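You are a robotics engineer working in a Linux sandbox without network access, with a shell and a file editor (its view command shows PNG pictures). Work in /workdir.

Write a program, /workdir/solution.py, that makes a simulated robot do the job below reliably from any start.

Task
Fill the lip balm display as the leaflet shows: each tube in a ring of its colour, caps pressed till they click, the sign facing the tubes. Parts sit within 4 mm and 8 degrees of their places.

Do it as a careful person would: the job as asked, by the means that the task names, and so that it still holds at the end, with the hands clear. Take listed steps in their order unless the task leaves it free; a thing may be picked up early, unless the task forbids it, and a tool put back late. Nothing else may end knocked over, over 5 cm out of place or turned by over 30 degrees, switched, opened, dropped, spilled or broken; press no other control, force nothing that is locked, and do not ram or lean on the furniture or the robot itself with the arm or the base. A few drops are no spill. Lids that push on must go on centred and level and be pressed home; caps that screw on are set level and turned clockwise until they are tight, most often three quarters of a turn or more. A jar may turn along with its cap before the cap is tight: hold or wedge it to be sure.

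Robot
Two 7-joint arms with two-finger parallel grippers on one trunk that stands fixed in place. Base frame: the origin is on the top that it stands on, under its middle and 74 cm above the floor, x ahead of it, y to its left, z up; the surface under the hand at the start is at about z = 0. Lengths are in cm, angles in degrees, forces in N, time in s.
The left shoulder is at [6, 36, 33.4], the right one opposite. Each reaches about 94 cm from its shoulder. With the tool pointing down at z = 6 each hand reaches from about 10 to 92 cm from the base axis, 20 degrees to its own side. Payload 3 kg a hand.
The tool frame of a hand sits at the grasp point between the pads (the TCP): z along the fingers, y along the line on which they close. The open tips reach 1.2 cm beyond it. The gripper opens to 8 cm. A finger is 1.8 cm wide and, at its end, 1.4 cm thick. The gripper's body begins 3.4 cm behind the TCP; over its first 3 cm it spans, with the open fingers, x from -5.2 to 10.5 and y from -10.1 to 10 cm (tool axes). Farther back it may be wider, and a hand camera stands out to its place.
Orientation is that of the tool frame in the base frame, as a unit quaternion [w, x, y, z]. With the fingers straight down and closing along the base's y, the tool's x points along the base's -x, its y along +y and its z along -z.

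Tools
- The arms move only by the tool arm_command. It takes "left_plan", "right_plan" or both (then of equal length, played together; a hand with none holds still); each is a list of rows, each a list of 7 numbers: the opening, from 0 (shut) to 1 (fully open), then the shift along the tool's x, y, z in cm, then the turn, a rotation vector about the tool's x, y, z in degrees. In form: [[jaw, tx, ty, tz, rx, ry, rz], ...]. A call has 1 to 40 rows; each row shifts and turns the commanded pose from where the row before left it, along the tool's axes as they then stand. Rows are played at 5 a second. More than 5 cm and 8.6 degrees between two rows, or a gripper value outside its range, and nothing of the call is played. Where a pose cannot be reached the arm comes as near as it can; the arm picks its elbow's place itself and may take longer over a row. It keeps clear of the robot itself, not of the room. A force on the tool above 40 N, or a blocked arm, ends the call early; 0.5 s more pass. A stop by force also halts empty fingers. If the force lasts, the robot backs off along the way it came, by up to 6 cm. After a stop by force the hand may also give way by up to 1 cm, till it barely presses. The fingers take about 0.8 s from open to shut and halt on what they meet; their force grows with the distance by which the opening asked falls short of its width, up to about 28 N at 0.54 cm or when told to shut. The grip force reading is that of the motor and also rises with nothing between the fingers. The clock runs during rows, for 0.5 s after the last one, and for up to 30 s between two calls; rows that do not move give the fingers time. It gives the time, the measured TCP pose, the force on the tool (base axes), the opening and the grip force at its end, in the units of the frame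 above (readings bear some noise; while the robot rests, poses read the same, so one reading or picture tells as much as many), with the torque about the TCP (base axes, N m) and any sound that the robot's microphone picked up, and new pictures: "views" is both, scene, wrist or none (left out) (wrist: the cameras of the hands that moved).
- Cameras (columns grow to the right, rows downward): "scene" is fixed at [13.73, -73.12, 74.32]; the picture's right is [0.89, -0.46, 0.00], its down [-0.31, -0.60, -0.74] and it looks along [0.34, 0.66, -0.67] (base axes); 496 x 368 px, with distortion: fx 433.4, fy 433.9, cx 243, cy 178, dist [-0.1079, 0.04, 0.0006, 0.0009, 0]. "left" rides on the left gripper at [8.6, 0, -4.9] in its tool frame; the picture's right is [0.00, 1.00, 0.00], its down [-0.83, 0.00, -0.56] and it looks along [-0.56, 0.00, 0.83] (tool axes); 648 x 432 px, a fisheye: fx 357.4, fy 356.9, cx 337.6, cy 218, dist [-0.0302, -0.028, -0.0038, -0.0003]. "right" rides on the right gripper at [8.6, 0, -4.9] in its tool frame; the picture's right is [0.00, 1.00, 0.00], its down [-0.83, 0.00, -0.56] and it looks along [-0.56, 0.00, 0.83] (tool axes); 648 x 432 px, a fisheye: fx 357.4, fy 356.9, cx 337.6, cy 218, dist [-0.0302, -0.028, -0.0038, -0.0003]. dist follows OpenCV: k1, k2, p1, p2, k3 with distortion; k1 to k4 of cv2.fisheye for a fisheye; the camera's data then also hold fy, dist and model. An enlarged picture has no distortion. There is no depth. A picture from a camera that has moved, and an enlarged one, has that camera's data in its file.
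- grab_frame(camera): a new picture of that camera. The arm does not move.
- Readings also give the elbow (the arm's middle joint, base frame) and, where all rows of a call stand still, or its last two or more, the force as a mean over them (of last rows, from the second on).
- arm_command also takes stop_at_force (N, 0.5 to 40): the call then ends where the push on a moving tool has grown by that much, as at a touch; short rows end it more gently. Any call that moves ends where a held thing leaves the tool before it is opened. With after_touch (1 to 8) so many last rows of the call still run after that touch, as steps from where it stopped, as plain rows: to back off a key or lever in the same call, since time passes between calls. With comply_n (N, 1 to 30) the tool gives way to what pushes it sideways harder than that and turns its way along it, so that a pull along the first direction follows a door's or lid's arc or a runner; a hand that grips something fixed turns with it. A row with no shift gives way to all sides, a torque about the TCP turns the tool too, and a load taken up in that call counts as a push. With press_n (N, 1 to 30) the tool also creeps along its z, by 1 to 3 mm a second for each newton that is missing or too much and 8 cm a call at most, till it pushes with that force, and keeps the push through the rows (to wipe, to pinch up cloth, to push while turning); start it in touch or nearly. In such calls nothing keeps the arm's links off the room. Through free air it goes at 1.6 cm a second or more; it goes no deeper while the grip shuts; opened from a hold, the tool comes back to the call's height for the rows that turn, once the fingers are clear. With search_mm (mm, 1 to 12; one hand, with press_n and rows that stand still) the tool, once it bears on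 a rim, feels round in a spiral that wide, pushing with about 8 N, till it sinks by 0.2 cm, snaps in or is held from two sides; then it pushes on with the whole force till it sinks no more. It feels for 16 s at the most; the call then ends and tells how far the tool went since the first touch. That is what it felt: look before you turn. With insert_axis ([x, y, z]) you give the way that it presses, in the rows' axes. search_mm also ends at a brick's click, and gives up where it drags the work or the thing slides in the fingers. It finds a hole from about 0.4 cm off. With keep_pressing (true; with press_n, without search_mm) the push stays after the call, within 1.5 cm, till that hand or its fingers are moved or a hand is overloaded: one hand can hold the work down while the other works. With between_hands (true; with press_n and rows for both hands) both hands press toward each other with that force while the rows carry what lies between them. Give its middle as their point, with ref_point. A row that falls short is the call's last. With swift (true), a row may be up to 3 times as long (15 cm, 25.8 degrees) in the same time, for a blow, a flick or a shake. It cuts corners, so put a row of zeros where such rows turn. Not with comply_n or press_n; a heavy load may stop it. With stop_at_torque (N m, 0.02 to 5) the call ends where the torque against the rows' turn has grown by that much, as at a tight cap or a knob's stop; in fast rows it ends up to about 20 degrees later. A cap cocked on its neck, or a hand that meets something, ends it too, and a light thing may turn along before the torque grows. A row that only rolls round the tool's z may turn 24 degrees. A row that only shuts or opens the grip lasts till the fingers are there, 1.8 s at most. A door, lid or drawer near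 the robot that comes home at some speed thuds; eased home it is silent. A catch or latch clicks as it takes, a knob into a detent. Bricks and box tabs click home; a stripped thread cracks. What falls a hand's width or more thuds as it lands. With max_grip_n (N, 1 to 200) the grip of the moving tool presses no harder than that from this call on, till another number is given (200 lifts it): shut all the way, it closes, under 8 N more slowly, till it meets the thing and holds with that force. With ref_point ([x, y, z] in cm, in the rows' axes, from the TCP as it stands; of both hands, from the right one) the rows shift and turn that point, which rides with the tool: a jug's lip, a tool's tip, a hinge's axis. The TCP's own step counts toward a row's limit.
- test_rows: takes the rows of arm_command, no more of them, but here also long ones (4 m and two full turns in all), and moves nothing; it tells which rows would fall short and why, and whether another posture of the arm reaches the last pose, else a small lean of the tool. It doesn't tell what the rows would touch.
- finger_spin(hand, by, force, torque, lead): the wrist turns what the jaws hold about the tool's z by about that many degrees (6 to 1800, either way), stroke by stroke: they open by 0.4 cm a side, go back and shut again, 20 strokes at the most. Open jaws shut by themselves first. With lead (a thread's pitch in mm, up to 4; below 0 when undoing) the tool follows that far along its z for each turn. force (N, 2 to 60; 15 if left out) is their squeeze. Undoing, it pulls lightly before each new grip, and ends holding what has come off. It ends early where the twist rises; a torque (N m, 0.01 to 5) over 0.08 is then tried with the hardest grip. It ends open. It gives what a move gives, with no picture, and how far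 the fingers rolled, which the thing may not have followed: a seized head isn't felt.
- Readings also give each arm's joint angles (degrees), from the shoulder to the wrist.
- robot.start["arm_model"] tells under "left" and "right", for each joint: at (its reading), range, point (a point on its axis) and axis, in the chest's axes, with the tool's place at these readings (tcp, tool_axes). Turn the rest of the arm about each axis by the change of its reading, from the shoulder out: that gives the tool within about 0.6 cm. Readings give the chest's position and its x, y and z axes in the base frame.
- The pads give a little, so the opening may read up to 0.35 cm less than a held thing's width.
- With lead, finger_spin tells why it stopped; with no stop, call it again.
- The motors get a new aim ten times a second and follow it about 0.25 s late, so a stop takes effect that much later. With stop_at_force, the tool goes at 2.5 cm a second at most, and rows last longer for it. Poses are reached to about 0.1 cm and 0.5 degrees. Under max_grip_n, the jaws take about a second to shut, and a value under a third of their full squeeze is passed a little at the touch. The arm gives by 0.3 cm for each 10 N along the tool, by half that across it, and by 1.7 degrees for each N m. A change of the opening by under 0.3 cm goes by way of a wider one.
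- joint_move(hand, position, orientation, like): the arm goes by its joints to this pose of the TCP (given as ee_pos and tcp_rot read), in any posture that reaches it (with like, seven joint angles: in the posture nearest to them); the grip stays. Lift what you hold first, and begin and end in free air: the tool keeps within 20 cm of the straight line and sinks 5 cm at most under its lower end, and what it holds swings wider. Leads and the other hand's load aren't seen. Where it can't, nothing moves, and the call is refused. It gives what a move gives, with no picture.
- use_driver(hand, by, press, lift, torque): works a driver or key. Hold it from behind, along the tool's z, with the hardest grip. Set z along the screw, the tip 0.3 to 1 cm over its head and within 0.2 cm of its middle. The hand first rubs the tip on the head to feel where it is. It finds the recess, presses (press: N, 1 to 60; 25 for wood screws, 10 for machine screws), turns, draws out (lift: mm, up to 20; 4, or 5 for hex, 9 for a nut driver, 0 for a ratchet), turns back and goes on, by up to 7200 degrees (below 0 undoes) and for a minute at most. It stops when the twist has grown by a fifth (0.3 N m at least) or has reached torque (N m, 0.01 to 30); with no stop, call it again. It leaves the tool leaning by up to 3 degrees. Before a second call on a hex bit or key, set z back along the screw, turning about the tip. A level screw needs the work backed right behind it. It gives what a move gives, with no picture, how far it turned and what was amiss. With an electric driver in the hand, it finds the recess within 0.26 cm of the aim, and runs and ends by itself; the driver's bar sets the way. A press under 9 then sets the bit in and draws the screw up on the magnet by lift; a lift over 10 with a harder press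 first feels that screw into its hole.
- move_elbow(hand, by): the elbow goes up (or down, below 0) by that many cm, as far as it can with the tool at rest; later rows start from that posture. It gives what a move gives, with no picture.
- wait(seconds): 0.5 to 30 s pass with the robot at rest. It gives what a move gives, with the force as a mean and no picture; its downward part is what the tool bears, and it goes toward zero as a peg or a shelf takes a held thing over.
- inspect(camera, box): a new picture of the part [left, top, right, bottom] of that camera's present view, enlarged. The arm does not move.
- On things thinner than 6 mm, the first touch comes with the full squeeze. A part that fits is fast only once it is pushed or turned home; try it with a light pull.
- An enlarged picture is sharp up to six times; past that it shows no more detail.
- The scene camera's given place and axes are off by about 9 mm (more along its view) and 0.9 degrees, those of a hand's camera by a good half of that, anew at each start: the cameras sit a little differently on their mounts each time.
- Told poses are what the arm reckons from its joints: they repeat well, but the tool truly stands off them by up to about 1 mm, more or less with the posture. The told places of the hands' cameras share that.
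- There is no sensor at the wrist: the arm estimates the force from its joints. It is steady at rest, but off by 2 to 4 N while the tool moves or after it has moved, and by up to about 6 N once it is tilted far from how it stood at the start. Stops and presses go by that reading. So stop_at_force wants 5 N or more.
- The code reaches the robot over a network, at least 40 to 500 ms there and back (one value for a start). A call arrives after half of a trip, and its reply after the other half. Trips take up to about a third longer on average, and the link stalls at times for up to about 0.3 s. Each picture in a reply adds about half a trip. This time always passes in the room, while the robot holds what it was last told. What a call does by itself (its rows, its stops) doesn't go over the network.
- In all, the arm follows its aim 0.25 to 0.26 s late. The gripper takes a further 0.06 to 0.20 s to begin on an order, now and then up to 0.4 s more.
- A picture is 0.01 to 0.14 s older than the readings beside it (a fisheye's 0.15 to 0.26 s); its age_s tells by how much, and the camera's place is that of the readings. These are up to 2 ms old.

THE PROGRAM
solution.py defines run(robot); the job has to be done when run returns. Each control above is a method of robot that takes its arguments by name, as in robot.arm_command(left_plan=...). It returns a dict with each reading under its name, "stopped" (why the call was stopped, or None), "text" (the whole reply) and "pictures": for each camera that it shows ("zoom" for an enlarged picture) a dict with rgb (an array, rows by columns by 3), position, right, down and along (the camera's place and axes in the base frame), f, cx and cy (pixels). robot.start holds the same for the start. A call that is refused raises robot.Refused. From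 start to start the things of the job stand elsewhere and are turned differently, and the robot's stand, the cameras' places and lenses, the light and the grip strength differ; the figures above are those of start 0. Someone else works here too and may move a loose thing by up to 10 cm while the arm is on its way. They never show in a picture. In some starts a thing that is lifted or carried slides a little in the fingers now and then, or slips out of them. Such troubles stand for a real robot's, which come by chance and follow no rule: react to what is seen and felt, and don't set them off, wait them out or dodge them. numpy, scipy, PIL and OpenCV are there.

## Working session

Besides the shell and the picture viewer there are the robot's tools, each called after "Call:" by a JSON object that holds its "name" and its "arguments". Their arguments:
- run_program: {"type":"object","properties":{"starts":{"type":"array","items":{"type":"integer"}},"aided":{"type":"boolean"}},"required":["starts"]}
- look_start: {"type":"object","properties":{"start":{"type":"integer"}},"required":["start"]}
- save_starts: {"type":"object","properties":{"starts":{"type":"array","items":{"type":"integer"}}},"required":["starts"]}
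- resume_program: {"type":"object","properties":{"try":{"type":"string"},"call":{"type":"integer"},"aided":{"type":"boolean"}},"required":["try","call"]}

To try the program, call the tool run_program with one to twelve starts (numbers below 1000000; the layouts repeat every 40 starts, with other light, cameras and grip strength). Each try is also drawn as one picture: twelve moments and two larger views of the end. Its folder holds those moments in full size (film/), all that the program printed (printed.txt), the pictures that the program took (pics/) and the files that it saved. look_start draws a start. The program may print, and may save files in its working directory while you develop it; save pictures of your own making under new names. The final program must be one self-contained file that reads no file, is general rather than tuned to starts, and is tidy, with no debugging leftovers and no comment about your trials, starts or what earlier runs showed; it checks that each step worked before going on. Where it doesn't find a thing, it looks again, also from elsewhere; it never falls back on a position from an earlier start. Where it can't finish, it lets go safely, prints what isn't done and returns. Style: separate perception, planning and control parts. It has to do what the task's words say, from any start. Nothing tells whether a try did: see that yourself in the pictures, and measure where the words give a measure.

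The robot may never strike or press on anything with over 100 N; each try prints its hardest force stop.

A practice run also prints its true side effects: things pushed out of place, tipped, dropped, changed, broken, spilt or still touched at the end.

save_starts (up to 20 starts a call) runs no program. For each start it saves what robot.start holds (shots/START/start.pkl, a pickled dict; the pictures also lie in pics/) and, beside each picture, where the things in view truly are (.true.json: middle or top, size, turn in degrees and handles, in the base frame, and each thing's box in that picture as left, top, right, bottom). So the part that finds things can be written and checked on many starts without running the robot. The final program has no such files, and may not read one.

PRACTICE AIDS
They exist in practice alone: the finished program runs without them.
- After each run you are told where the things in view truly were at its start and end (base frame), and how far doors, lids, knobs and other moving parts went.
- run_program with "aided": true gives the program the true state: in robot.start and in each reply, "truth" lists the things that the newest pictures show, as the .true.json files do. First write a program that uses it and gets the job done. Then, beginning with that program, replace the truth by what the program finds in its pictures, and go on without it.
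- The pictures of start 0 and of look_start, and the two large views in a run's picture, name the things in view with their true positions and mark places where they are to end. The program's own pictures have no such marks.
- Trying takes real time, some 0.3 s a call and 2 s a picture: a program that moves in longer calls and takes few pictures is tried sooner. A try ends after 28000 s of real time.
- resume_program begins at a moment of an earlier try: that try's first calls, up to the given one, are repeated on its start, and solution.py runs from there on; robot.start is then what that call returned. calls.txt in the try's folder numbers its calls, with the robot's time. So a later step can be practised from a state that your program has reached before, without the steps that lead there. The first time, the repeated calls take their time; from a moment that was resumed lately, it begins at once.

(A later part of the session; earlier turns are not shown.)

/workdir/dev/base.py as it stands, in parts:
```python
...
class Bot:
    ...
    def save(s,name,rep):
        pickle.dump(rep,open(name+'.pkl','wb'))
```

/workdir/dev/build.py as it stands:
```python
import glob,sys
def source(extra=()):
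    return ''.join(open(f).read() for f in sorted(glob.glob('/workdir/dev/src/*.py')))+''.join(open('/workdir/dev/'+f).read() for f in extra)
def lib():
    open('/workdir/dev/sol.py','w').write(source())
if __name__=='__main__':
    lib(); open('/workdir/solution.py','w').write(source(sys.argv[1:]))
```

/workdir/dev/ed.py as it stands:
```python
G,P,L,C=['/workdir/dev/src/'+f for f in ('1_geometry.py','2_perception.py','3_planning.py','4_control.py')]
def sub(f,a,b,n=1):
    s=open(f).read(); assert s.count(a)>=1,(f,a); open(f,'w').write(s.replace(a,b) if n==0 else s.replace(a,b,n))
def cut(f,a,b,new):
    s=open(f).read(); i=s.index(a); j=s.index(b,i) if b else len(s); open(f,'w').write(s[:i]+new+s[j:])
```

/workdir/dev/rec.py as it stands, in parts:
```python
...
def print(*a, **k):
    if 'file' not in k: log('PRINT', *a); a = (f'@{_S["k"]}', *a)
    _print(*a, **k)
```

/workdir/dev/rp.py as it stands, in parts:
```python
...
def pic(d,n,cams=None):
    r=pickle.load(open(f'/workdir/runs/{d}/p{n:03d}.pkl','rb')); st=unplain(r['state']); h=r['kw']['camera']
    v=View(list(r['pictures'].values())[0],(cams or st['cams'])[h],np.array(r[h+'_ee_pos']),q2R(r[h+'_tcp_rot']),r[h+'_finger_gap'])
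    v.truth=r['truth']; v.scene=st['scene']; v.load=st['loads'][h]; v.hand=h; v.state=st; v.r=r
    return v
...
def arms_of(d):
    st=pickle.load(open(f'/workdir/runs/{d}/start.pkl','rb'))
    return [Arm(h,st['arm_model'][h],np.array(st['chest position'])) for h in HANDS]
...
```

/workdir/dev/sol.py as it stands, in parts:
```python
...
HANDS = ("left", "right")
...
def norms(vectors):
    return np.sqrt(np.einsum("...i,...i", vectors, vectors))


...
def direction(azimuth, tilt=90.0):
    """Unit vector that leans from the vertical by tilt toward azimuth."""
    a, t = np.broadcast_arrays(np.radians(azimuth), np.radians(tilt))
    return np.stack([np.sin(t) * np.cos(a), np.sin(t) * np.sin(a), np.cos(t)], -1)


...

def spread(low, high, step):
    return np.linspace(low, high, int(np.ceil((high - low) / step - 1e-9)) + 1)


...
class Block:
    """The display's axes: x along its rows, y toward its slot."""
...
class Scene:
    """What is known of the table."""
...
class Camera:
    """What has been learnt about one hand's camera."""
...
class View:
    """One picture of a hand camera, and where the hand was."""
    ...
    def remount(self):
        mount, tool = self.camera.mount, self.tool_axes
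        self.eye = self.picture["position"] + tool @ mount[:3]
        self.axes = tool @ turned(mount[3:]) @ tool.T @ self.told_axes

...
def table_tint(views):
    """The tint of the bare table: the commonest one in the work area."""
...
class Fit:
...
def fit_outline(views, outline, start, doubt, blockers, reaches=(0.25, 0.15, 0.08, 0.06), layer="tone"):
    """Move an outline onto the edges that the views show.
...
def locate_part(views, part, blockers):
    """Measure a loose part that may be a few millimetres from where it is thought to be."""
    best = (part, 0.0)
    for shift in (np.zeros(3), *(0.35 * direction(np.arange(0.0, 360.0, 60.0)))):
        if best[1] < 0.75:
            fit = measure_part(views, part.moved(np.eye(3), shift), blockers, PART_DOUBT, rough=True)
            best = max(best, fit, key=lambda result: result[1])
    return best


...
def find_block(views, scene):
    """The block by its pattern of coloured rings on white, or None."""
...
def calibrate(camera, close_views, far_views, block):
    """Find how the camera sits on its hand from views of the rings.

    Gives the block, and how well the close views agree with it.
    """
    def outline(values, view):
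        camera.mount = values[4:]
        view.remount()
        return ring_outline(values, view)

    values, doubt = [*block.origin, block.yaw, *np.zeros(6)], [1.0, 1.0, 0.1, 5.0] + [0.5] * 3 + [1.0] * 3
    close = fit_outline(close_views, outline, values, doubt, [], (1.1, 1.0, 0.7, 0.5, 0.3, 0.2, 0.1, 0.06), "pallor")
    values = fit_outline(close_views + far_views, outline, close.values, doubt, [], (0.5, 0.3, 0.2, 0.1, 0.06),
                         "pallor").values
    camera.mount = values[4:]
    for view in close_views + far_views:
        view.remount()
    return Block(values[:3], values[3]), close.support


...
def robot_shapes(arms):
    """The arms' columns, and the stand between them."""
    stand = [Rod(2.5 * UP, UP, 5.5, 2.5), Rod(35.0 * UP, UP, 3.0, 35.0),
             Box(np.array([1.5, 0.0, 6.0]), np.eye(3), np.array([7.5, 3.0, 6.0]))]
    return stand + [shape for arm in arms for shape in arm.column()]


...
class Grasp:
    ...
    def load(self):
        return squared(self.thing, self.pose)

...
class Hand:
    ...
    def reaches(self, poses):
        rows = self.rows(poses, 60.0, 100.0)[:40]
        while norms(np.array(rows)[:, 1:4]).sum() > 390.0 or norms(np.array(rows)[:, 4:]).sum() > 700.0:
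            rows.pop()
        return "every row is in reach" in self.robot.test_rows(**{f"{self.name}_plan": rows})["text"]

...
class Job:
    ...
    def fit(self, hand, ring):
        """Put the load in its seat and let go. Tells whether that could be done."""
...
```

Call:
{"name": "run_program", "arguments": {"starts": [287,290,293,295], "aided": true}}

```text
start 287: the program ran to its end; ended at 868 s after 477 calls; force stops 0; side effects: none; picture: runs/029_start287/film.png
truly, at the start (base frame, cm): display block middle [34.8, -16.8, 2.3], turned 175.0 degrees; orange lip balm middle [38.1, -51.5, 3.0], turned 11.0 degrees; purple lip balm middle [48.4, -24.2, 3.0], turned 80.0 degrees; purple lip balm middle [49.8, -47.6, 3.0], turned -66.0 degrees; orange lip balm middle [21.2, -34.7, 3.0], turned -38.0 degrees; green lip balm middle [32.5, -47.3, 3.5], turned 73.0 degrees; orange lip balm middle [38.2, -0.3, 3.0], turned 25.0 degrees; green lip balm middle [21.7, -39.1, 3.0], turned -5.0 degrees; lip balm sign middle [43.5, 18.5, 6.5], turned -90.0 degrees; lip balm cap middle [47.1, 0.5, 1.1], turned -150.0 degrees; lip balm cap middle [33.2, 11.4, 1.6], turned 46.0 degrees; lip balm cap middle [37.6, 4.3, 1.1], turned 162.0 degrees; lip balm cap middle [31.5, 30.8, 1.1], turned -103.0 degrees; display leaflet middle [62.9, -27.3, 13.3], turned -88.0 degrees; yellow parts tray middle [36.5, -39.5, 1.0], turned -90.0 degrees; pink sock middle [61.5, 10.9, 1.6], its own corners (two of the hem, then the upper outer ends) [[68.4, 9.8, 1.0], [57.7, 8.9, 4.9], [65.8, 10.7, 0.2], [65.9, 5.2, 0.9]], the middle of its top edge [61.1, 15.3, 0.1], 40% lying open
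truly, at the end (base frame, cm): display block middle [34.8, -16.8, 2.3], turned 175.0 degrees; orange lip balm middle [27.8, -17.2, 6.0], turned 16.0 degrees; purple lip balm middle [37.1, -18.0, 6.0], turned -45.0 degrees; purple lip balm middle [32.4, -17.7, 6.0], turned -63.0 degrees; orange lip balm middle [35.1, -12.7, 4.2], turned 28.0 degrees; green lip balm middle [39.8, -13.0, 4.2], turned 159.0 degrees; orange lip balm middle [41.7, -18.4, 6.0], turned 11.0 degrees; green lip balm middle [30.5, -12.2, 4.2], turned 71.0 degrees; lip balm sign middle [34.3, -22.2, 9.0], turned 175.0 degrees; lip balm cap middle [37.1, -18.0, 8.7], turned 155.0 degrees; lip balm cap middle [35.1, -12.7, 6.9], turned -158.0 degrees; lip balm cap middle [32.4, -17.7, 8.7], turned 17.0 degrees; lip balm cap middle [27.8, -17.2, 8.7], turned 21.0 degrees; lip balm cap middle [30.5, -12.2, 6.9], turned -31.0 degrees; lip balm cap middle [41.7, -18.4, 8.7], turned 147.0 degrees; lip balm cap middle [39.8, -13.0, 6.9], turned -116.0 degrees
@477 undone []
@477 t 868.2 pics 114 calls 477

start 290: the program ran to its end; ended at 937 s after 506 calls; force stops 0; side effects: none; picture: runs/029_start290/film.png
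truly, at the start (base frame, cm): display block middle [29.2, 11.0, 2.3], turned 5.0 degrees; orange lip balm middle [23.6, -5.4, 3.0], turned -102.0 degrees; purple lip balm middle [30.9, -32.3, 3.0], turned 97.0 degrees; purple lip balm middle [44.4, 9.2, 3.0], turned 158.0 degrees; orange lip balm middle [39.6, -5.3, 3.0], turned -146.0 degrees; green lip balm middle [26.2, -22.4, 3.5], turned -62.0 degrees; orange lip balm middle [39.6, -24.5, 3.5], turned 0.0 degrees; green lip balm middle [22.0, -25.5, 3.5], turned 75.0 degrees; lip balm sign middle [38.5, 38.5, 6.5], turned -90.0 degrees; lip balm cap middle [18.3, 24.6, 1.1], turned 83.0 degrees; lip balm cap middle [38.0, 21.6, 1.1], turned 5.0 degrees; lip balm cap middle [18.0, 36.2, 1.1], turned 80.0 degrees; lip balm cap middle [37.3, 25.1, 1.1], turned -92.0 degrees; lip balm cap middle [46.3, 28.3, 1.1], turned -50.0 degrees; lip balm cap middle [22.4, 54.8, 1.1], turned -41.0 degrees; lip balm cap middle [30.3, 45.0, 1.6], turned 146.0 degrees
truly, at the end (base frame, cm): display block middle [29.2, 11.0, 2.3], turned 5.0 degrees; orange lip balm middle [36.0, 12.7, 6.0], turned -77.0 degrees; purple lip balm middle [31.3, 12.3, 6.0], turned 73.0 degrees; purple lip balm middle [26.8, 11.9, 6.0], turned -176.0 degrees; orange lip balm middle [22.2, 11.4, 6.0], turned -120.0 degrees; green lip balm middle [25.0, 6.4, 4.2], turned -26.0 degrees; orange lip balm middle [29.5, 6.9, 4.2], turned 56.0 degrees; green lip balm middle [34.2, 7.3, 4.2], turned 101.0 degrees; lip balm sign middle [28.7, 16.5, 9.0], turned 5.0 degrees; lip balm cap middle [29.5, 6.9, 6.9], turned 78.0 degrees; lip balm cap middle [31.3, 12.3, 8.7], turned -100.0 degrees; lip balm cap middle [34.2, 7.3, 6.9], turned 26.0 degrees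; lip balm cap middle [26.8, 11.9, 8.7], turned -66.0 degrees; lip balm cap middle [22.2, 11.4, 8.7], turned -85.0 degrees; lip balm cap middle [36.0, 12.7, 8.7], turned -156.0 degrees; lip balm cap middle [25.0, 6.4, 6.9], turned -38.0 degrees
@506 undone []
@506 t 937.1 pics 120 calls 506

start 293: the program ran to its end; ended at 983 s after 547 calls; force stops 0; side effects: none; picture: runs/029_start293/film.png
truly, at the start (base frame, cm): display block middle [28.8, -4.4, 2.3], turned -1.0 degrees; orange lip balm middle [22.8, -25.5, 3.5], turned 116.0 degrees; purple lip balm middle [29.6, -32.0, 3.5], turned -164.0 degrees; purple lip balm middle [43.3, -6.1, 3.0], turned -51.0 degrees; orange lip balm middle [17.2, -18.3, 3.0], turned 92.0 degrees; green lip balm middle [42.9, -12.0, 3.0], turned 85.0 degrees; orange lip balm middle [23.2, -21.6, 3.5], turned -158.0 degrees; green lip balm middle [13.5, -15.5, 3.0], turned 152.0 degrees; lip balm sign middle [38.5, 35.3, 6.5], turned -86.0 degrees; lip balm cap middle [20.1, 7.6, 1.1], turned 28.0 degrees; lip balm cap middle [34.3, 21.4, 1.1], turned -52.0 degrees; lip balm cap middle [34.2, 42.6, 1.6], turned -172.0 degrees; lip balm cap middle [30.1, 16.6, 1.1], turned 152.0 degrees; lip balm cap middle [34.9, 34.9, 1.6], turned -127.0 degrees; lip balm cap middle [45.4, 17.0, 1.1], turned 127.0 degrees; display leaflet middle [57.3, -6.9, 13.3], turned -89.0 degrees
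truly, at the end (base frame, cm): display block middle [28.8, -4.4, 2.3], turned -1.0 degrees; orange lip balm middle [35.7, -3.5, 6.0], turned 95.0 degrees; purple lip balm middle [31.0, -3.5, 6.0], turned -125.0 degrees; purple lip balm middle [26.4, -3.4, 6.0], turned -171.0 degrees; orange lip balm middle [28.7, -8.6, 4.2], turned 172.0 degrees; green lip balm middle [24.1, -8.6, 4.2], turned 23.0 degrees; orange lip balm middle [21.9, -3.3, 6.0], turned -150.0 degrees; green lip balm middle [33.3, -8.7, 4.2], turned 100.0 degrees; lip balm sign middle [28.9, 1.0, 9.0], turned -1.0 degrees; lip balm cap middle [21.9, -3.3, 8.7], turned 46.0 degrees; lip balm cap middle [31.0, -3.5, 8.7], turned -34.0 degrees; lip balm cap middle [24.1, -8.6, 6.9], turned 177.0 degrees; lip balm cap middle [26.4, -3.4, 8.7], turned 171.0 degrees; lip balm cap middle [33.3, -8.7, 6.9], turned 50.0 degrees; lip balm cap middle [28.7, -8.6, 6.9], turned -87.0 degrees; lip balm cap middle [35.7, -3.5, 8.7], turned 76.0 degrees
@353 the left arm fell short
@410 the white cap is no longer as it was seen
@547 undone []
@547 t 983.4 pics 128 calls 547

start 295: the program ran to its end; ended at 813 s after 468 calls; force stops 0; side effects: none; picture: runs/029_start295/film.png
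truly, at the start (base frame, cm): display block middle [25.7, -3.2, 2.3], turned -174.0 degrees; orange lip balm middle [33.0, -38.5, 3.5], turned 100.0 degrees; purple lip balm middle [39.6, 3.2, 3.0], turned 133.0 degrees; purple lip balm middle [42.2, -20.1, 3.0], turned 97.0 degrees; orange lip balm middle [40.6, -16.4, 3.0], turned -139.0 degrees; green lip balm middle [35.8, -29.8, 3.5], turned 99.0 degrees; orange lip balm middle [20.5, -26.1, 3.0], turned 165.0 degrees; green lip balm middle [50.0, -14.6, 3.0], turned 102.0 degrees; lip balm sign middle [43.5, 23.5, 6.5], turned -90.0 degrees; lip balm cap middle [52.0, 29.7, 1.1], turned -80.0 degrees; lip balm cap middle [36.2, 9.7, 1.1], turned 23.0 degrees; lip balm cap middle [22.0, 21.8, 1.1], turned 114.0 degrees; lip balm cap middle [39.0, 23.9, 1.6], turned 64.0 degrees; lip balm cap middle [21.4, 17.5, 1.1], turned 147.0 degrees; lip balm cap middle [43.8, 9.6, 1.1], turned 81.0 degrees; lip balm cap middle [26.2, 35.8, 1.1], turned -114.0 degrees
truly, at the end (base frame, cm): display block middle [25.7, -3.2, 2.3], turned -174.0 degrees; orange lip balm middle [25.3, 0.9, 4.2], turned -164.0 degrees; purple lip balm middle [28.1, -4.0, 6.0], turned 139.0 degrees; purple lip balm middle [23.5, -4.4, 6.0], turned 72.0 degrees; orange lip balm middle [32.7, -3.5, 6.0], turned -146.0 degrees; green lip balm middle [20.8, 0.5, 4.2], turned -176.0 degrees; orange lip balm middle [19.0, -4.9, 6.0], turned 92.0 degrees; green lip balm middle [29.9, 1.4, 4.2], turned 168.0 degrees; lip balm sign middle [26.2, -8.6, 9.0], turned -174.0 degrees; lip balm cap middle [23.5, -4.4, 8.7], turned -76.0 degrees; lip balm cap middle [28.1, -4.0, 8.7], turned -11.0 degrees; lip balm cap middle [29.9, 1.4, 6.9],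 turned 70.0 degrees; lip balm cap middle [25.3, 0.9, 6.9], turned -100.0 degrees; lip balm cap middle [19.0, -4.9, 8.7], turned -155.0 degrees; lip balm cap middle [32.7, -3.5, 8.7], turned 45.0 degrees; lip balm cap middle [20.8, 0.5, 6.9], turned 102.0 degrees
@468 undone []
@468 t 812.6 pics 113 calls 468
```

```bash
cd /workdir/dev; python build.py; grep -h "calibrate" ../runs/029_*/log.txt | cut -c1-220; echo; cat tcal.py | head -40; echo ---295; grep -E "^  #[0-9]+ t" ../runs/029_start295/log.txt | python -c "
import sys,re
for l in sys.stdin:
    m=re.search(r'F \[([^\]]*)\]',l)
    if m:
        f=[float(x) for x in m.group(1).split(',')]
        if sum(x*x for x in f)>15**2: print(l.rstrip()[:170])
"; echo ---293; ./lg 029_start293 343 358 260 all | grep -v measure_
```

```text
    calibrate [-0.23  0.28 -0.32 -0.29 -0.68 -0.07] [ 34.86 -16.69  -0.01] 175.45 sup 1.00
    calibrate [ 0.18  0.36 -0.01  0.61  0.53  0.56] [ 34.77 -16.8    0.15] 175.55 sup 1.00
    calibrate [ 0.27  0.21 -0.05  0.36  0.29 -0.9 ] [29.15 11.06  0.1 ] 5.64 sup 0.99
    calibrate [-0.49  0.15  0.33 -0.38 -0.36 -0.57] [29.2  11.04  0.07] 5.54 sup 1.00
    calibrate [ 0.22 -0.2  -0.86  0.01 -0.18 -0.26] [28.69 -4.4   0.08] -0.94 sup 1.00
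    calibrate [ 0.14  0.16 -0.38  0.1  -0.13  0.05] [28.73 -4.44  0.06] -0.81 sup 1.00
    calibrate [-0.09  0.09 -0.09 -0.07  0.25 -0.62] [25.75 -3.2  -0.01] -174.32 sup 1.00
    calibrate [ 0.61  0.5  -0.79 -0.35  0.3   0.06] [25.64 -3.18  0.09] -174.17 sup 1.00

import build; build.lib()
from sol import *
import pickle,time,sys,glob
np.set_printoptions(precision=2, suppress=True, linewidth=200)
def q2R(q): return Rotation.from_quat([*q[1:],q[0]]).as_matrix()
def mkview(r,cams):
    k=list(r['pictures'])[0]; h=r['kw']['camera']
    return View(r['pictures'][k],cams[h],np.array(r[h+'_ee_pos']),q2R(r[h+'_tcp_rot']),r[h+'_finger_gap'])
def load(d):
    st=pickle.load(open(f'/workdir/runs/{d}/start.pkl','rb'))
    arms=[Arm(h,st['arm_model'][h],np.array(st['chest position'])) for h in HANDS]
    cams={h:Camera() for h in HANDS}
    R=[pickle.load(open(f,'rb')) for f in sorted(glob.glob(f'/workdir/runs/{d}/p0*.pkl'))[:20]]
    V=[mkview(r,cams) for r in R]; sc=Scene(robot_shapes(arms))
    for h in HANDS: cams[h].table_tint=table_tint([v for v in V[:12] if v.camera is cams[h]])
    return st,arms,cams,R,V,sc
def overlay(v,pts,col=(255,0,0),im=None):
    im=v.picture['rgb'].copy() if im is None else im
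    for p in v.project(pts): cv2.circle(im,tuple((p*16).astype(int).tolist()),16,col,-1,cv2.LINE_AA,4)
    return im
if __name__=='__main__':
  for d in sys.argv[1:]:
    st,arms,cams,R,V,sc=load(d)
    b0=find_block(V[:12],sc)
    tb=[t for r in R if r['truth'] for t in r['truth'] if t['name']=='display block']
    print(d,'first',b0.origin,b0.yaw,'true',(tb[0]['centre'],tb[0]['yaw']) if tb else None)
    ims=[]
    for h in HANDS:
        vs=[v for v in V[12:] if v.camera is cams[h]]
        b,sup=calibrate(cams[h],vs,b0)
        for v in vs: v.remount()
        print('  ',h,cams[h].mount,b.origin,round(b.yaw,2),round(sup,2),[round(heading(v.tool_axes[:,1])-90) for v in vs])
        ims.append(np.hstack([cv2.resize(overlay(v,ring_outline(np.array([*b.origin,b.yaw]),v)[0]),(420,420)) for v in vs]))
    cv2.imwrite('v.png',np.vstack(ims)[...,::-1])
---295
  #174 t311 arm l 6  [32.74, -3.63, 9.3] F [-1.6, 2.2, 18.3] g 1.59 q [46, 15, 10, 142, -4, 22, -36] heard: snap
  #199 t346 arm l 6  [28.05, -4.19, 9.29] F [-1.7, 3.2, 17.0] g 1.59 q [45, 13, 14, 146, -6, 21, -60] heard: snap
  #255 t439 arm r 6  [19.12, -4.68, 9.03] F [-3.0, -5.6, 25.6] g 1.59 q [15, -1, 53, 167, 3, 14, -81] heard: snap
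  #356 t596 arm r 6  [29.99, 1.51, 7.5] F [-1.9, -1.7, 17.4] g 1.59 q [44, 14, 12, 148, -8, 18, -42] heard: snap
  #384 t643 arm r 6  [25.65, 1.1, 8.1] F [-0.5, 0.5, 16.1] g 1.58 q [-7, 31, 60, 142, -23, 41, -123] heard: snap
  #417 t709 arm l 6  [20.61, 0.51, 7.55] F [-0.9, 2.2, 22.9] g 1.59 q [-32, -38, 107, 165, -36, -18, -82] heard: snap
---293
  #343 t598 arm l 18  [34.56, 42.75, 19.5] F [0.3, 1.6, -1.6] g 3.23 q [18, -24, -34, 160, -12, 61, 16] head pan, tilt: [4.6, 66.3]
  #344 t600 arm l 4  [34.58, 42.77, 17.34] F [0.0, 0.7, -1.5] g 3.23 q [18, -19, -35, 160, -10, 57, 14] head pan, tilt: [4.6, 66.3]
  #345 p087 [205, 85, 471, 351]
  #347 t602 arm l 3  [34.6, 42.75, 18.82] F [1.1, 1.1, -3.1] g 3.23 q [18, -22, -34, 159, -11, 60, 15] head pan, tilt: [4.6, 66.3]
  #348 t604 arm l 10  [34.47, 42.12, 18.81] F [0.0, 1.7, 0.0] g 3.23 q [24, -26, -32, 163, -32, 59, -21] head pan, tilt: [4.6, 66.3]
  #349 t606 arm l 3  [34.48, 42.24, 17.35] F [-0.7, 1.4, -0.2] g 3.23 q [24, -24, -33, 164, -32, 56, -22] head pan, tilt: [4.6, 66.3]
  #350 p088 [203, 84, 469, 350]
    find_parts w(34.2,42.5)0.98 w(34.7,34.8)0.98 wL(28.3,50.8)0.35 w(34.4,52.0)0.23
  #351 t608 arm l 3  [34.45, 42.21, 18.32] F [0.8, 2.1, -1.0] g 3.23 q [24, -25, -32, 164, -32, 58, -22] head pan, tilt: [4.6, 66.3]
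  #352 t611 arm l 9  [34.26, 42.64, 18.37] F [0.8, -0.2, 0.1] g 3.23 q [23, -48, -62, 173, -32, 42, -72] head pan, tilt: [4.6, 66.3]
  #353 t613 arm l 12  [34.22, 42.72, 10.72] F [0.1, -1.7, -0.6] g 3.23 q [42, -31, -85, 174, -36, 21, -75] left hand out of reach, approached as far as the arm can: row 6 (row 6: the arm would meet the robot's body; short by 0.5 cm and 0.0 degrees) head pan, t
PRINT the left arm fell short
  #354 t615 arm l 6  [34.16, 42.73, 14.72] F [0.7, 0.1, -1.6] g 3.23 q [30, -41, -72, 174, -38, 34, -71] head pan, tilt: [4.6, 66.3]
  #355 t617 arm l 7  [34.06, 42.73, 26.03] F [0.4, -0.8, -1.5] g 3.23 q [22, -62, -52, 168, -29, 60, -66] head pan, tilt: [4.6, 66.3]
  #356 t619 joi l 0 {'hand': 'left', 'position': [41.438046257705544, 54.51202677829838, 31.0], 'orientation': [0.0, 0.5738387438957036, 0.8189683119658544, 0.0], 'like': [-28.50367541679492, -24.73134430565262, 0.0012655517274270196, 147.48511954349016, 0.004
attempt @356 cap 4
pick @357 left white cap [34.04 42.54  1.55] pose [34.02 42.64  2.24] 280 -20.0 gap 3.2 cost 4.4
```

```bash
cd /workdir/dev; export OMP_NUM_THREADS=1; cat > tcal2.py <<'E'
from rp import *
import json
from PIL import Image
d='029_start287'; cams={h:Camera() for h in HANDS}
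V=[pic(d,k,cams) for k in range(20)]
files=[f for f in sorted(glob.glob('/workdir/runs/027_start287/pics/*.json')) if '000_' not in f][:16]
old=[]
for f,v in zip(files,V):
    p={k:(np.array(x) if isinstance(x,list) else x) for k,x in json.load(open(f)).items()}; p['rgb']=np.array(Image.open(f[:-4]+'png').convert('RGB'))
    near=min(V,key=lambda w:norms(w.picture['position']-p['position']))
    print(f[-14:],near.hand,(near.picture['position']-p['position']).round(2),np.abs(near.picture['right']-p['right']).max().round(3))
    w=View(p,cams[near.hand],near.tool_at,near.tool_axes,8.0); w.hand=near.hand; old.append(w)
sc=Scene(robot_shapes(arms_of(d)))
for name,W in (('new',V),('old',old)):
    for h in HANDS:
        cams[h].mount=np.zeros(6); cams[h].table_tint=table_tint([v for v in W[:12] if v.hand==h])
    for v in W: v.remount()
    b=find_block(W[:12],sc); print(name,b.origin,b.yaw)
    h=W[12].hand
    r=calibrate(cams[h],W[12:16],[v for v in W[:12] if v.hand==h],b); print(h,cams[h].mount,r[0].origin,r[0].yaw,r[1])
E
python tcal2.py
```

```text
/007_left.json left [-0.08 -0.12  0.05] 0.005
/009_left.json left [0.04 0.08 0.06] 0.005
/012_left.json left [0.06 0.   0.06] 0.002
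/014_left.json left [ 0.23  0.09 -0.11] 0.007
/017_left.json left [ 0.    0.05 -0.03] 0.002
/019_left.json left [-0.04  0.03 -0.03] 0.008
023_right.json right [-0.04 -0.13  0.16] 0.006
026_right.json right [ 0.11 -0.13  0.03] 0.008
029_right.json right [ 0.05 -0.08 -0.08] 0.003
031_right.json right [-0.09  0.05 -0.08] 0.003
034_right.json right [ 0.13 -0.07  0.07] 0.006
036_right.json right [-0.03  0.06  0.02] 0.007
/040_zoom.json right [ 0.04 -0.07  0.03] 0.005
/044_zoom.json right [-0.07  0.05  0.03] 0.003
/047_zoom.json right [-0.11 -0.09  0.03] 0.007
/051_zoom.json right [0.   0.06 0.02] 0.006
new [ 34.25 -17.25   0.  ] 176.0
right [-0.23  0.28 -0.32 -0.29 -0.68 -0.07] [ 34.86 -16.69  -0.01] 175.45025473386553 1.0
old [ 34.25 -17.25   0.  ] 176.0
right [ 0.93 -0.13  0.17  0.32 -1.66  0.38] [ 34.25 -17.67   0.11] 175.2571962927326 0.29017857142857145
```

```bash
cd /workdir/dev; export OMP_NUM_THREADS=1; python - <<'E'
from ed import *
sub(G,'''def spread(low, high, step):''','''def nearby(distance):
    """No shift, and then level shifts of this length to all sides."""
    return [np.zeros(3), *(distance * direction(np.arange(0.0, 360.0, 60.0)))]


def spread(low, high, step):''')
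sub(P,'''    for shift in (np.zeros(3), *(0.35 * direction(np.arange(0.0, 360.0, 60.0)))):''','''    for shift in nearby(0.35):''')
sub(P,'''    values, doubt = [*block.origin, block.yaw, *np.zeros(6)], [1.0, 1.0, 0.1, 5.0] + [0.5] * 3 + [1.0] * 3
    close = fit_outline(close_views, outline, values, doubt, [], (1.1, 1.0, 0.7, 0.5, 0.3, 0.2, 0.1, 0.06), "pallor")
    values = fit_outline(close_views + far_views, outline, close.values, doubt, [], (0.5, 0.3, 0.2, 0.1, 0.06),
                         "pallor").values
''','''    doubt, reaches = [1.0, 1.0, 0.1, 5.0] + [0.5] * 3 + [1.0] * 3, (1.1, 1.0, 0.7, 0.5, 0.3, 0.2, 0.1, 0.06)
    close = Fit(None, -1.0)
    for shift in nearby(0.7):
        if close.support < 0.9:
            start = [*(block.origin + shift), block.yaw, *np.zeros(6)]
            close = max(close, fit_outline(close_views, outline, start, doubt, [], reaches, "pallor"),
                        key=lambda fit: fit.support)
    values = fit_outline(close_views + far_views, outline, close.values, doubt, [], reaches[3:], "pallor").values
''')
E
python tcal2.py | tail -4
cat > tcal3.py <<'E'
from rp import *
rng=np.random.default_rng(1); real=sol.nearby; res={1:[],7:[]}
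for path in sorted(glob.glob('/workdir/runs/02[3-9]_start*/p019.pkl')):
    d=path.split('/')[3]; cams={h:Camera() for h in HANDS}
    V=[pic(d,k,cams) for k in range(16)]; h=V[12].hand
    if any(v.hand!=h or v.fisheye for v in V[12:]): continue
    tb=[t for v in V for t in (v.truth or []) if t['name']=='display block'][0]
    for _ in range(3):
        b=Block(np.array([*tb['centre'][:2],0.0])+[*rng.normal(0,0.6,2),0],tb['yaw']+rng.normal(0,1.5))
        for n in res:
            sol.nearby=lambda r:real(r)[:n]; cams[h].mount=np.zeros(6); t=time.process_time()
            r=calibrate(cams[h],V[12:],[v for v in V[:12] if v.hand==h],b)
            res[n].append((r[1],norms(r[0].origin[:2]-tb['centre'][:2]),time.process_time()-t))
for n,r in res.items():
    r=np.array(r); ok=r[:,0]>=0.75; print(n,len(r),'accepted',ok.sum(),'worst accepted err',r[ok,1].max().round(2),'min sup',r[ok,0].min().round(2),'time',r[:,2].mean().round(2),r[:,2].max().round(1))
E
timeout 550 python tcal3.py
```

```text
new [ 34.25 -17.25   0.  ] 176.0
right [-0.23  0.28 -0.32 -0.29 -0.68 -0.07] [ 34.86 -16.69  -0.01] 175.45025473386553 1.0
old [ 34.25 -17.25   0.  ] 176.0
right [-0.19  0.29 -0.31 -0.28 -0.75 -0.1 ] [ 34.86 -16.68   0.01] 175.47140718272183 0.9985119047619048
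1 114 accepted 96 worst accepted err 0.14 min sup 0.97 time 0.48 1.1
7 114 accepted 112 worst accepted err 0.14 min sup 0.97 time 0.48 2.1
```

```bash
cd /workdir/dev; python - <<'E'
import glob,json,numpy as np
fs=sorted(glob.glob('/workdir/runs/028_start290/pics/*.json'))
rows=[(f.split('/')[-1][:-5],json.load(open(f))) for f in fs]
hi=[k for k,(n,p) in enumerate(rows) if abs(p['position'][2]-38)<0.3 and 'zoom' not in n]
k=[k for k in hi if k>20][0]
for n,p in rows[k-5:k+1]: print(n,p['position'],p['along'])
from PIL import Image
S=Image.new('RGB',(1100,432))
S.paste(Image.open(fs[k-2][:-4]+'png').convert('RGB'),(0,0)); S.paste(Image.open(fs[k-1][:-4]+'png').convert('RGB').resize((432,432)),(660,0))
S.save('v.png')
E
grep -E "^pick" ../runs/029_start290/log.txt | grep cap | cut -c1-150
```

```text
436_right [26.04, 10.22, 24.3] [0.0503, -0.052, -0.9974]
437_zoom [26.04, 10.22, 24.3] [0.0503, -0.052, -0.9974]
439_zoom [26.07, 10.25, 19.13] [0.0592, -0.0507, -0.9969]
447_zoom [26.01, 10.37, 21.2] [0.0557, -0.0577, -0.9968]
454_zoom [20.96, 34.33, 14.24] [-0.3507, 0.2013, -0.9146]
462_left [53.06, 7.02, 38.07] [-0.0011, -0.0761, -0.9971]
pick @155 right white cap [46.21 28.21  1.05] pose [46.21 28.21  1.7 ] 160 0.0 gap 3.2 cost 0.5
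pick @182 right white cap [37.17 25.1   1.05] pose [37.17 25.1   1.7 ] 110 0.0 gap 3.2 cost 0.7
pick @208 right white cap [37.96 21.5   1.05] pose [37.96 21.5   2.  ] 240 0.0 gap 3.2 cost 2.3
pick @236 left white cap [22.29 55.08  1.05] pose [22.31 55.18  1.74] 80 20.0 gap 3.2 cost 3.3
pick @338 left white cap [30.18 45.    1.55] pose [30.15 45.15  2.46] 100 30.0 gap 3.2 cost 4.4
pick @370 right white cap [18.18 24.54  1.05] pose [18.29 24.44  1.96] 320 30.0 gap 3.2 cost 5.8
pick @401 right white cap [17.85 36.11  1.05] pose [18.72 36.11  2.55] 180 -35.0 gap 3.2 cost 16.0
pick @438 right white cap [33.85 -2.    1.05] pose [33.85 -2.    1.7 ] 100 0.0 gap 3.2 cost 0.2
```

View /workdir/dev/v.png

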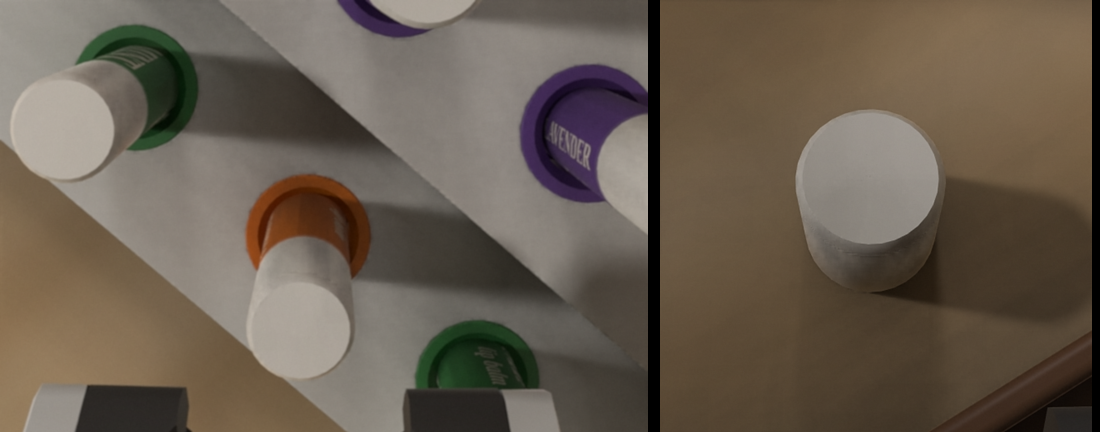

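```bash
cd /workdir/dev; python build.py; cp ../solution.py bak/solution_030.py; cp -r src bak/src_030; awk 'length>120{print FNR": "length}' ../solution.py; grep -cE "truth|open\(|pickle|Recorder" ../solution.py; diff bak/solution_027.py ../solution.py | head -40
```

```text
0
97a98,102
> def nearby(distance):
>     """No shift, and then level shifts of this length to all sides."""
>     return [np.zeros(3), *(distance * direction(np.arange(0.0, 360.0, 60.0)))]
> 
> 
727c732
<     for shift in (np.zeros(3), *(0.35 * direction(np.arange(0.0, 360.0, 60.0)))):
---
>     for shift in nearby(0.35):
852,855c857,864
<     values, doubt = [*block.origin, block.yaw, *np.zeros(6)], [1.0, 1.0, 0.1, 5.0] + [0.5] * 3 + [1.0] * 3
<     close = fit_outline(close_views, outline, values, doubt, [], (1.1, 1.0, 0.7, 0.5, 0.3, 0.2, 0.1, 0.06), "pallor")
<     values = fit_outline(close_views + far_views, outline, close.values, doubt, [], (0.5, 0.3, 0.2, 0.1, 0.06),
<                          "pallor").values
---
>     doubt, reaches = [1.0, 1.0, 0.1, 5.0] + [0.5] * 3 + [1.0] * 3, (1.1, 1.0, 0.7, 0.5, 0.3, 0.2, 0.1, 0.06)
>     close = Fit(None, -1.0)
>     for shift in nearby(0.7):
>         if close.support < 0.9:
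>             start = [*(block.origin + shift), block.yaw, *np.zeros(6)]
>             close = max(close, fit_outline(close_views, outline, start, doubt, [], reaches, "pallor"),
>                         key=lambda fit: fit.support)
>     values = fit_outline(close_views + far_views, outline, close.values, doubt, [], reaches[3:], "pallor").values
```

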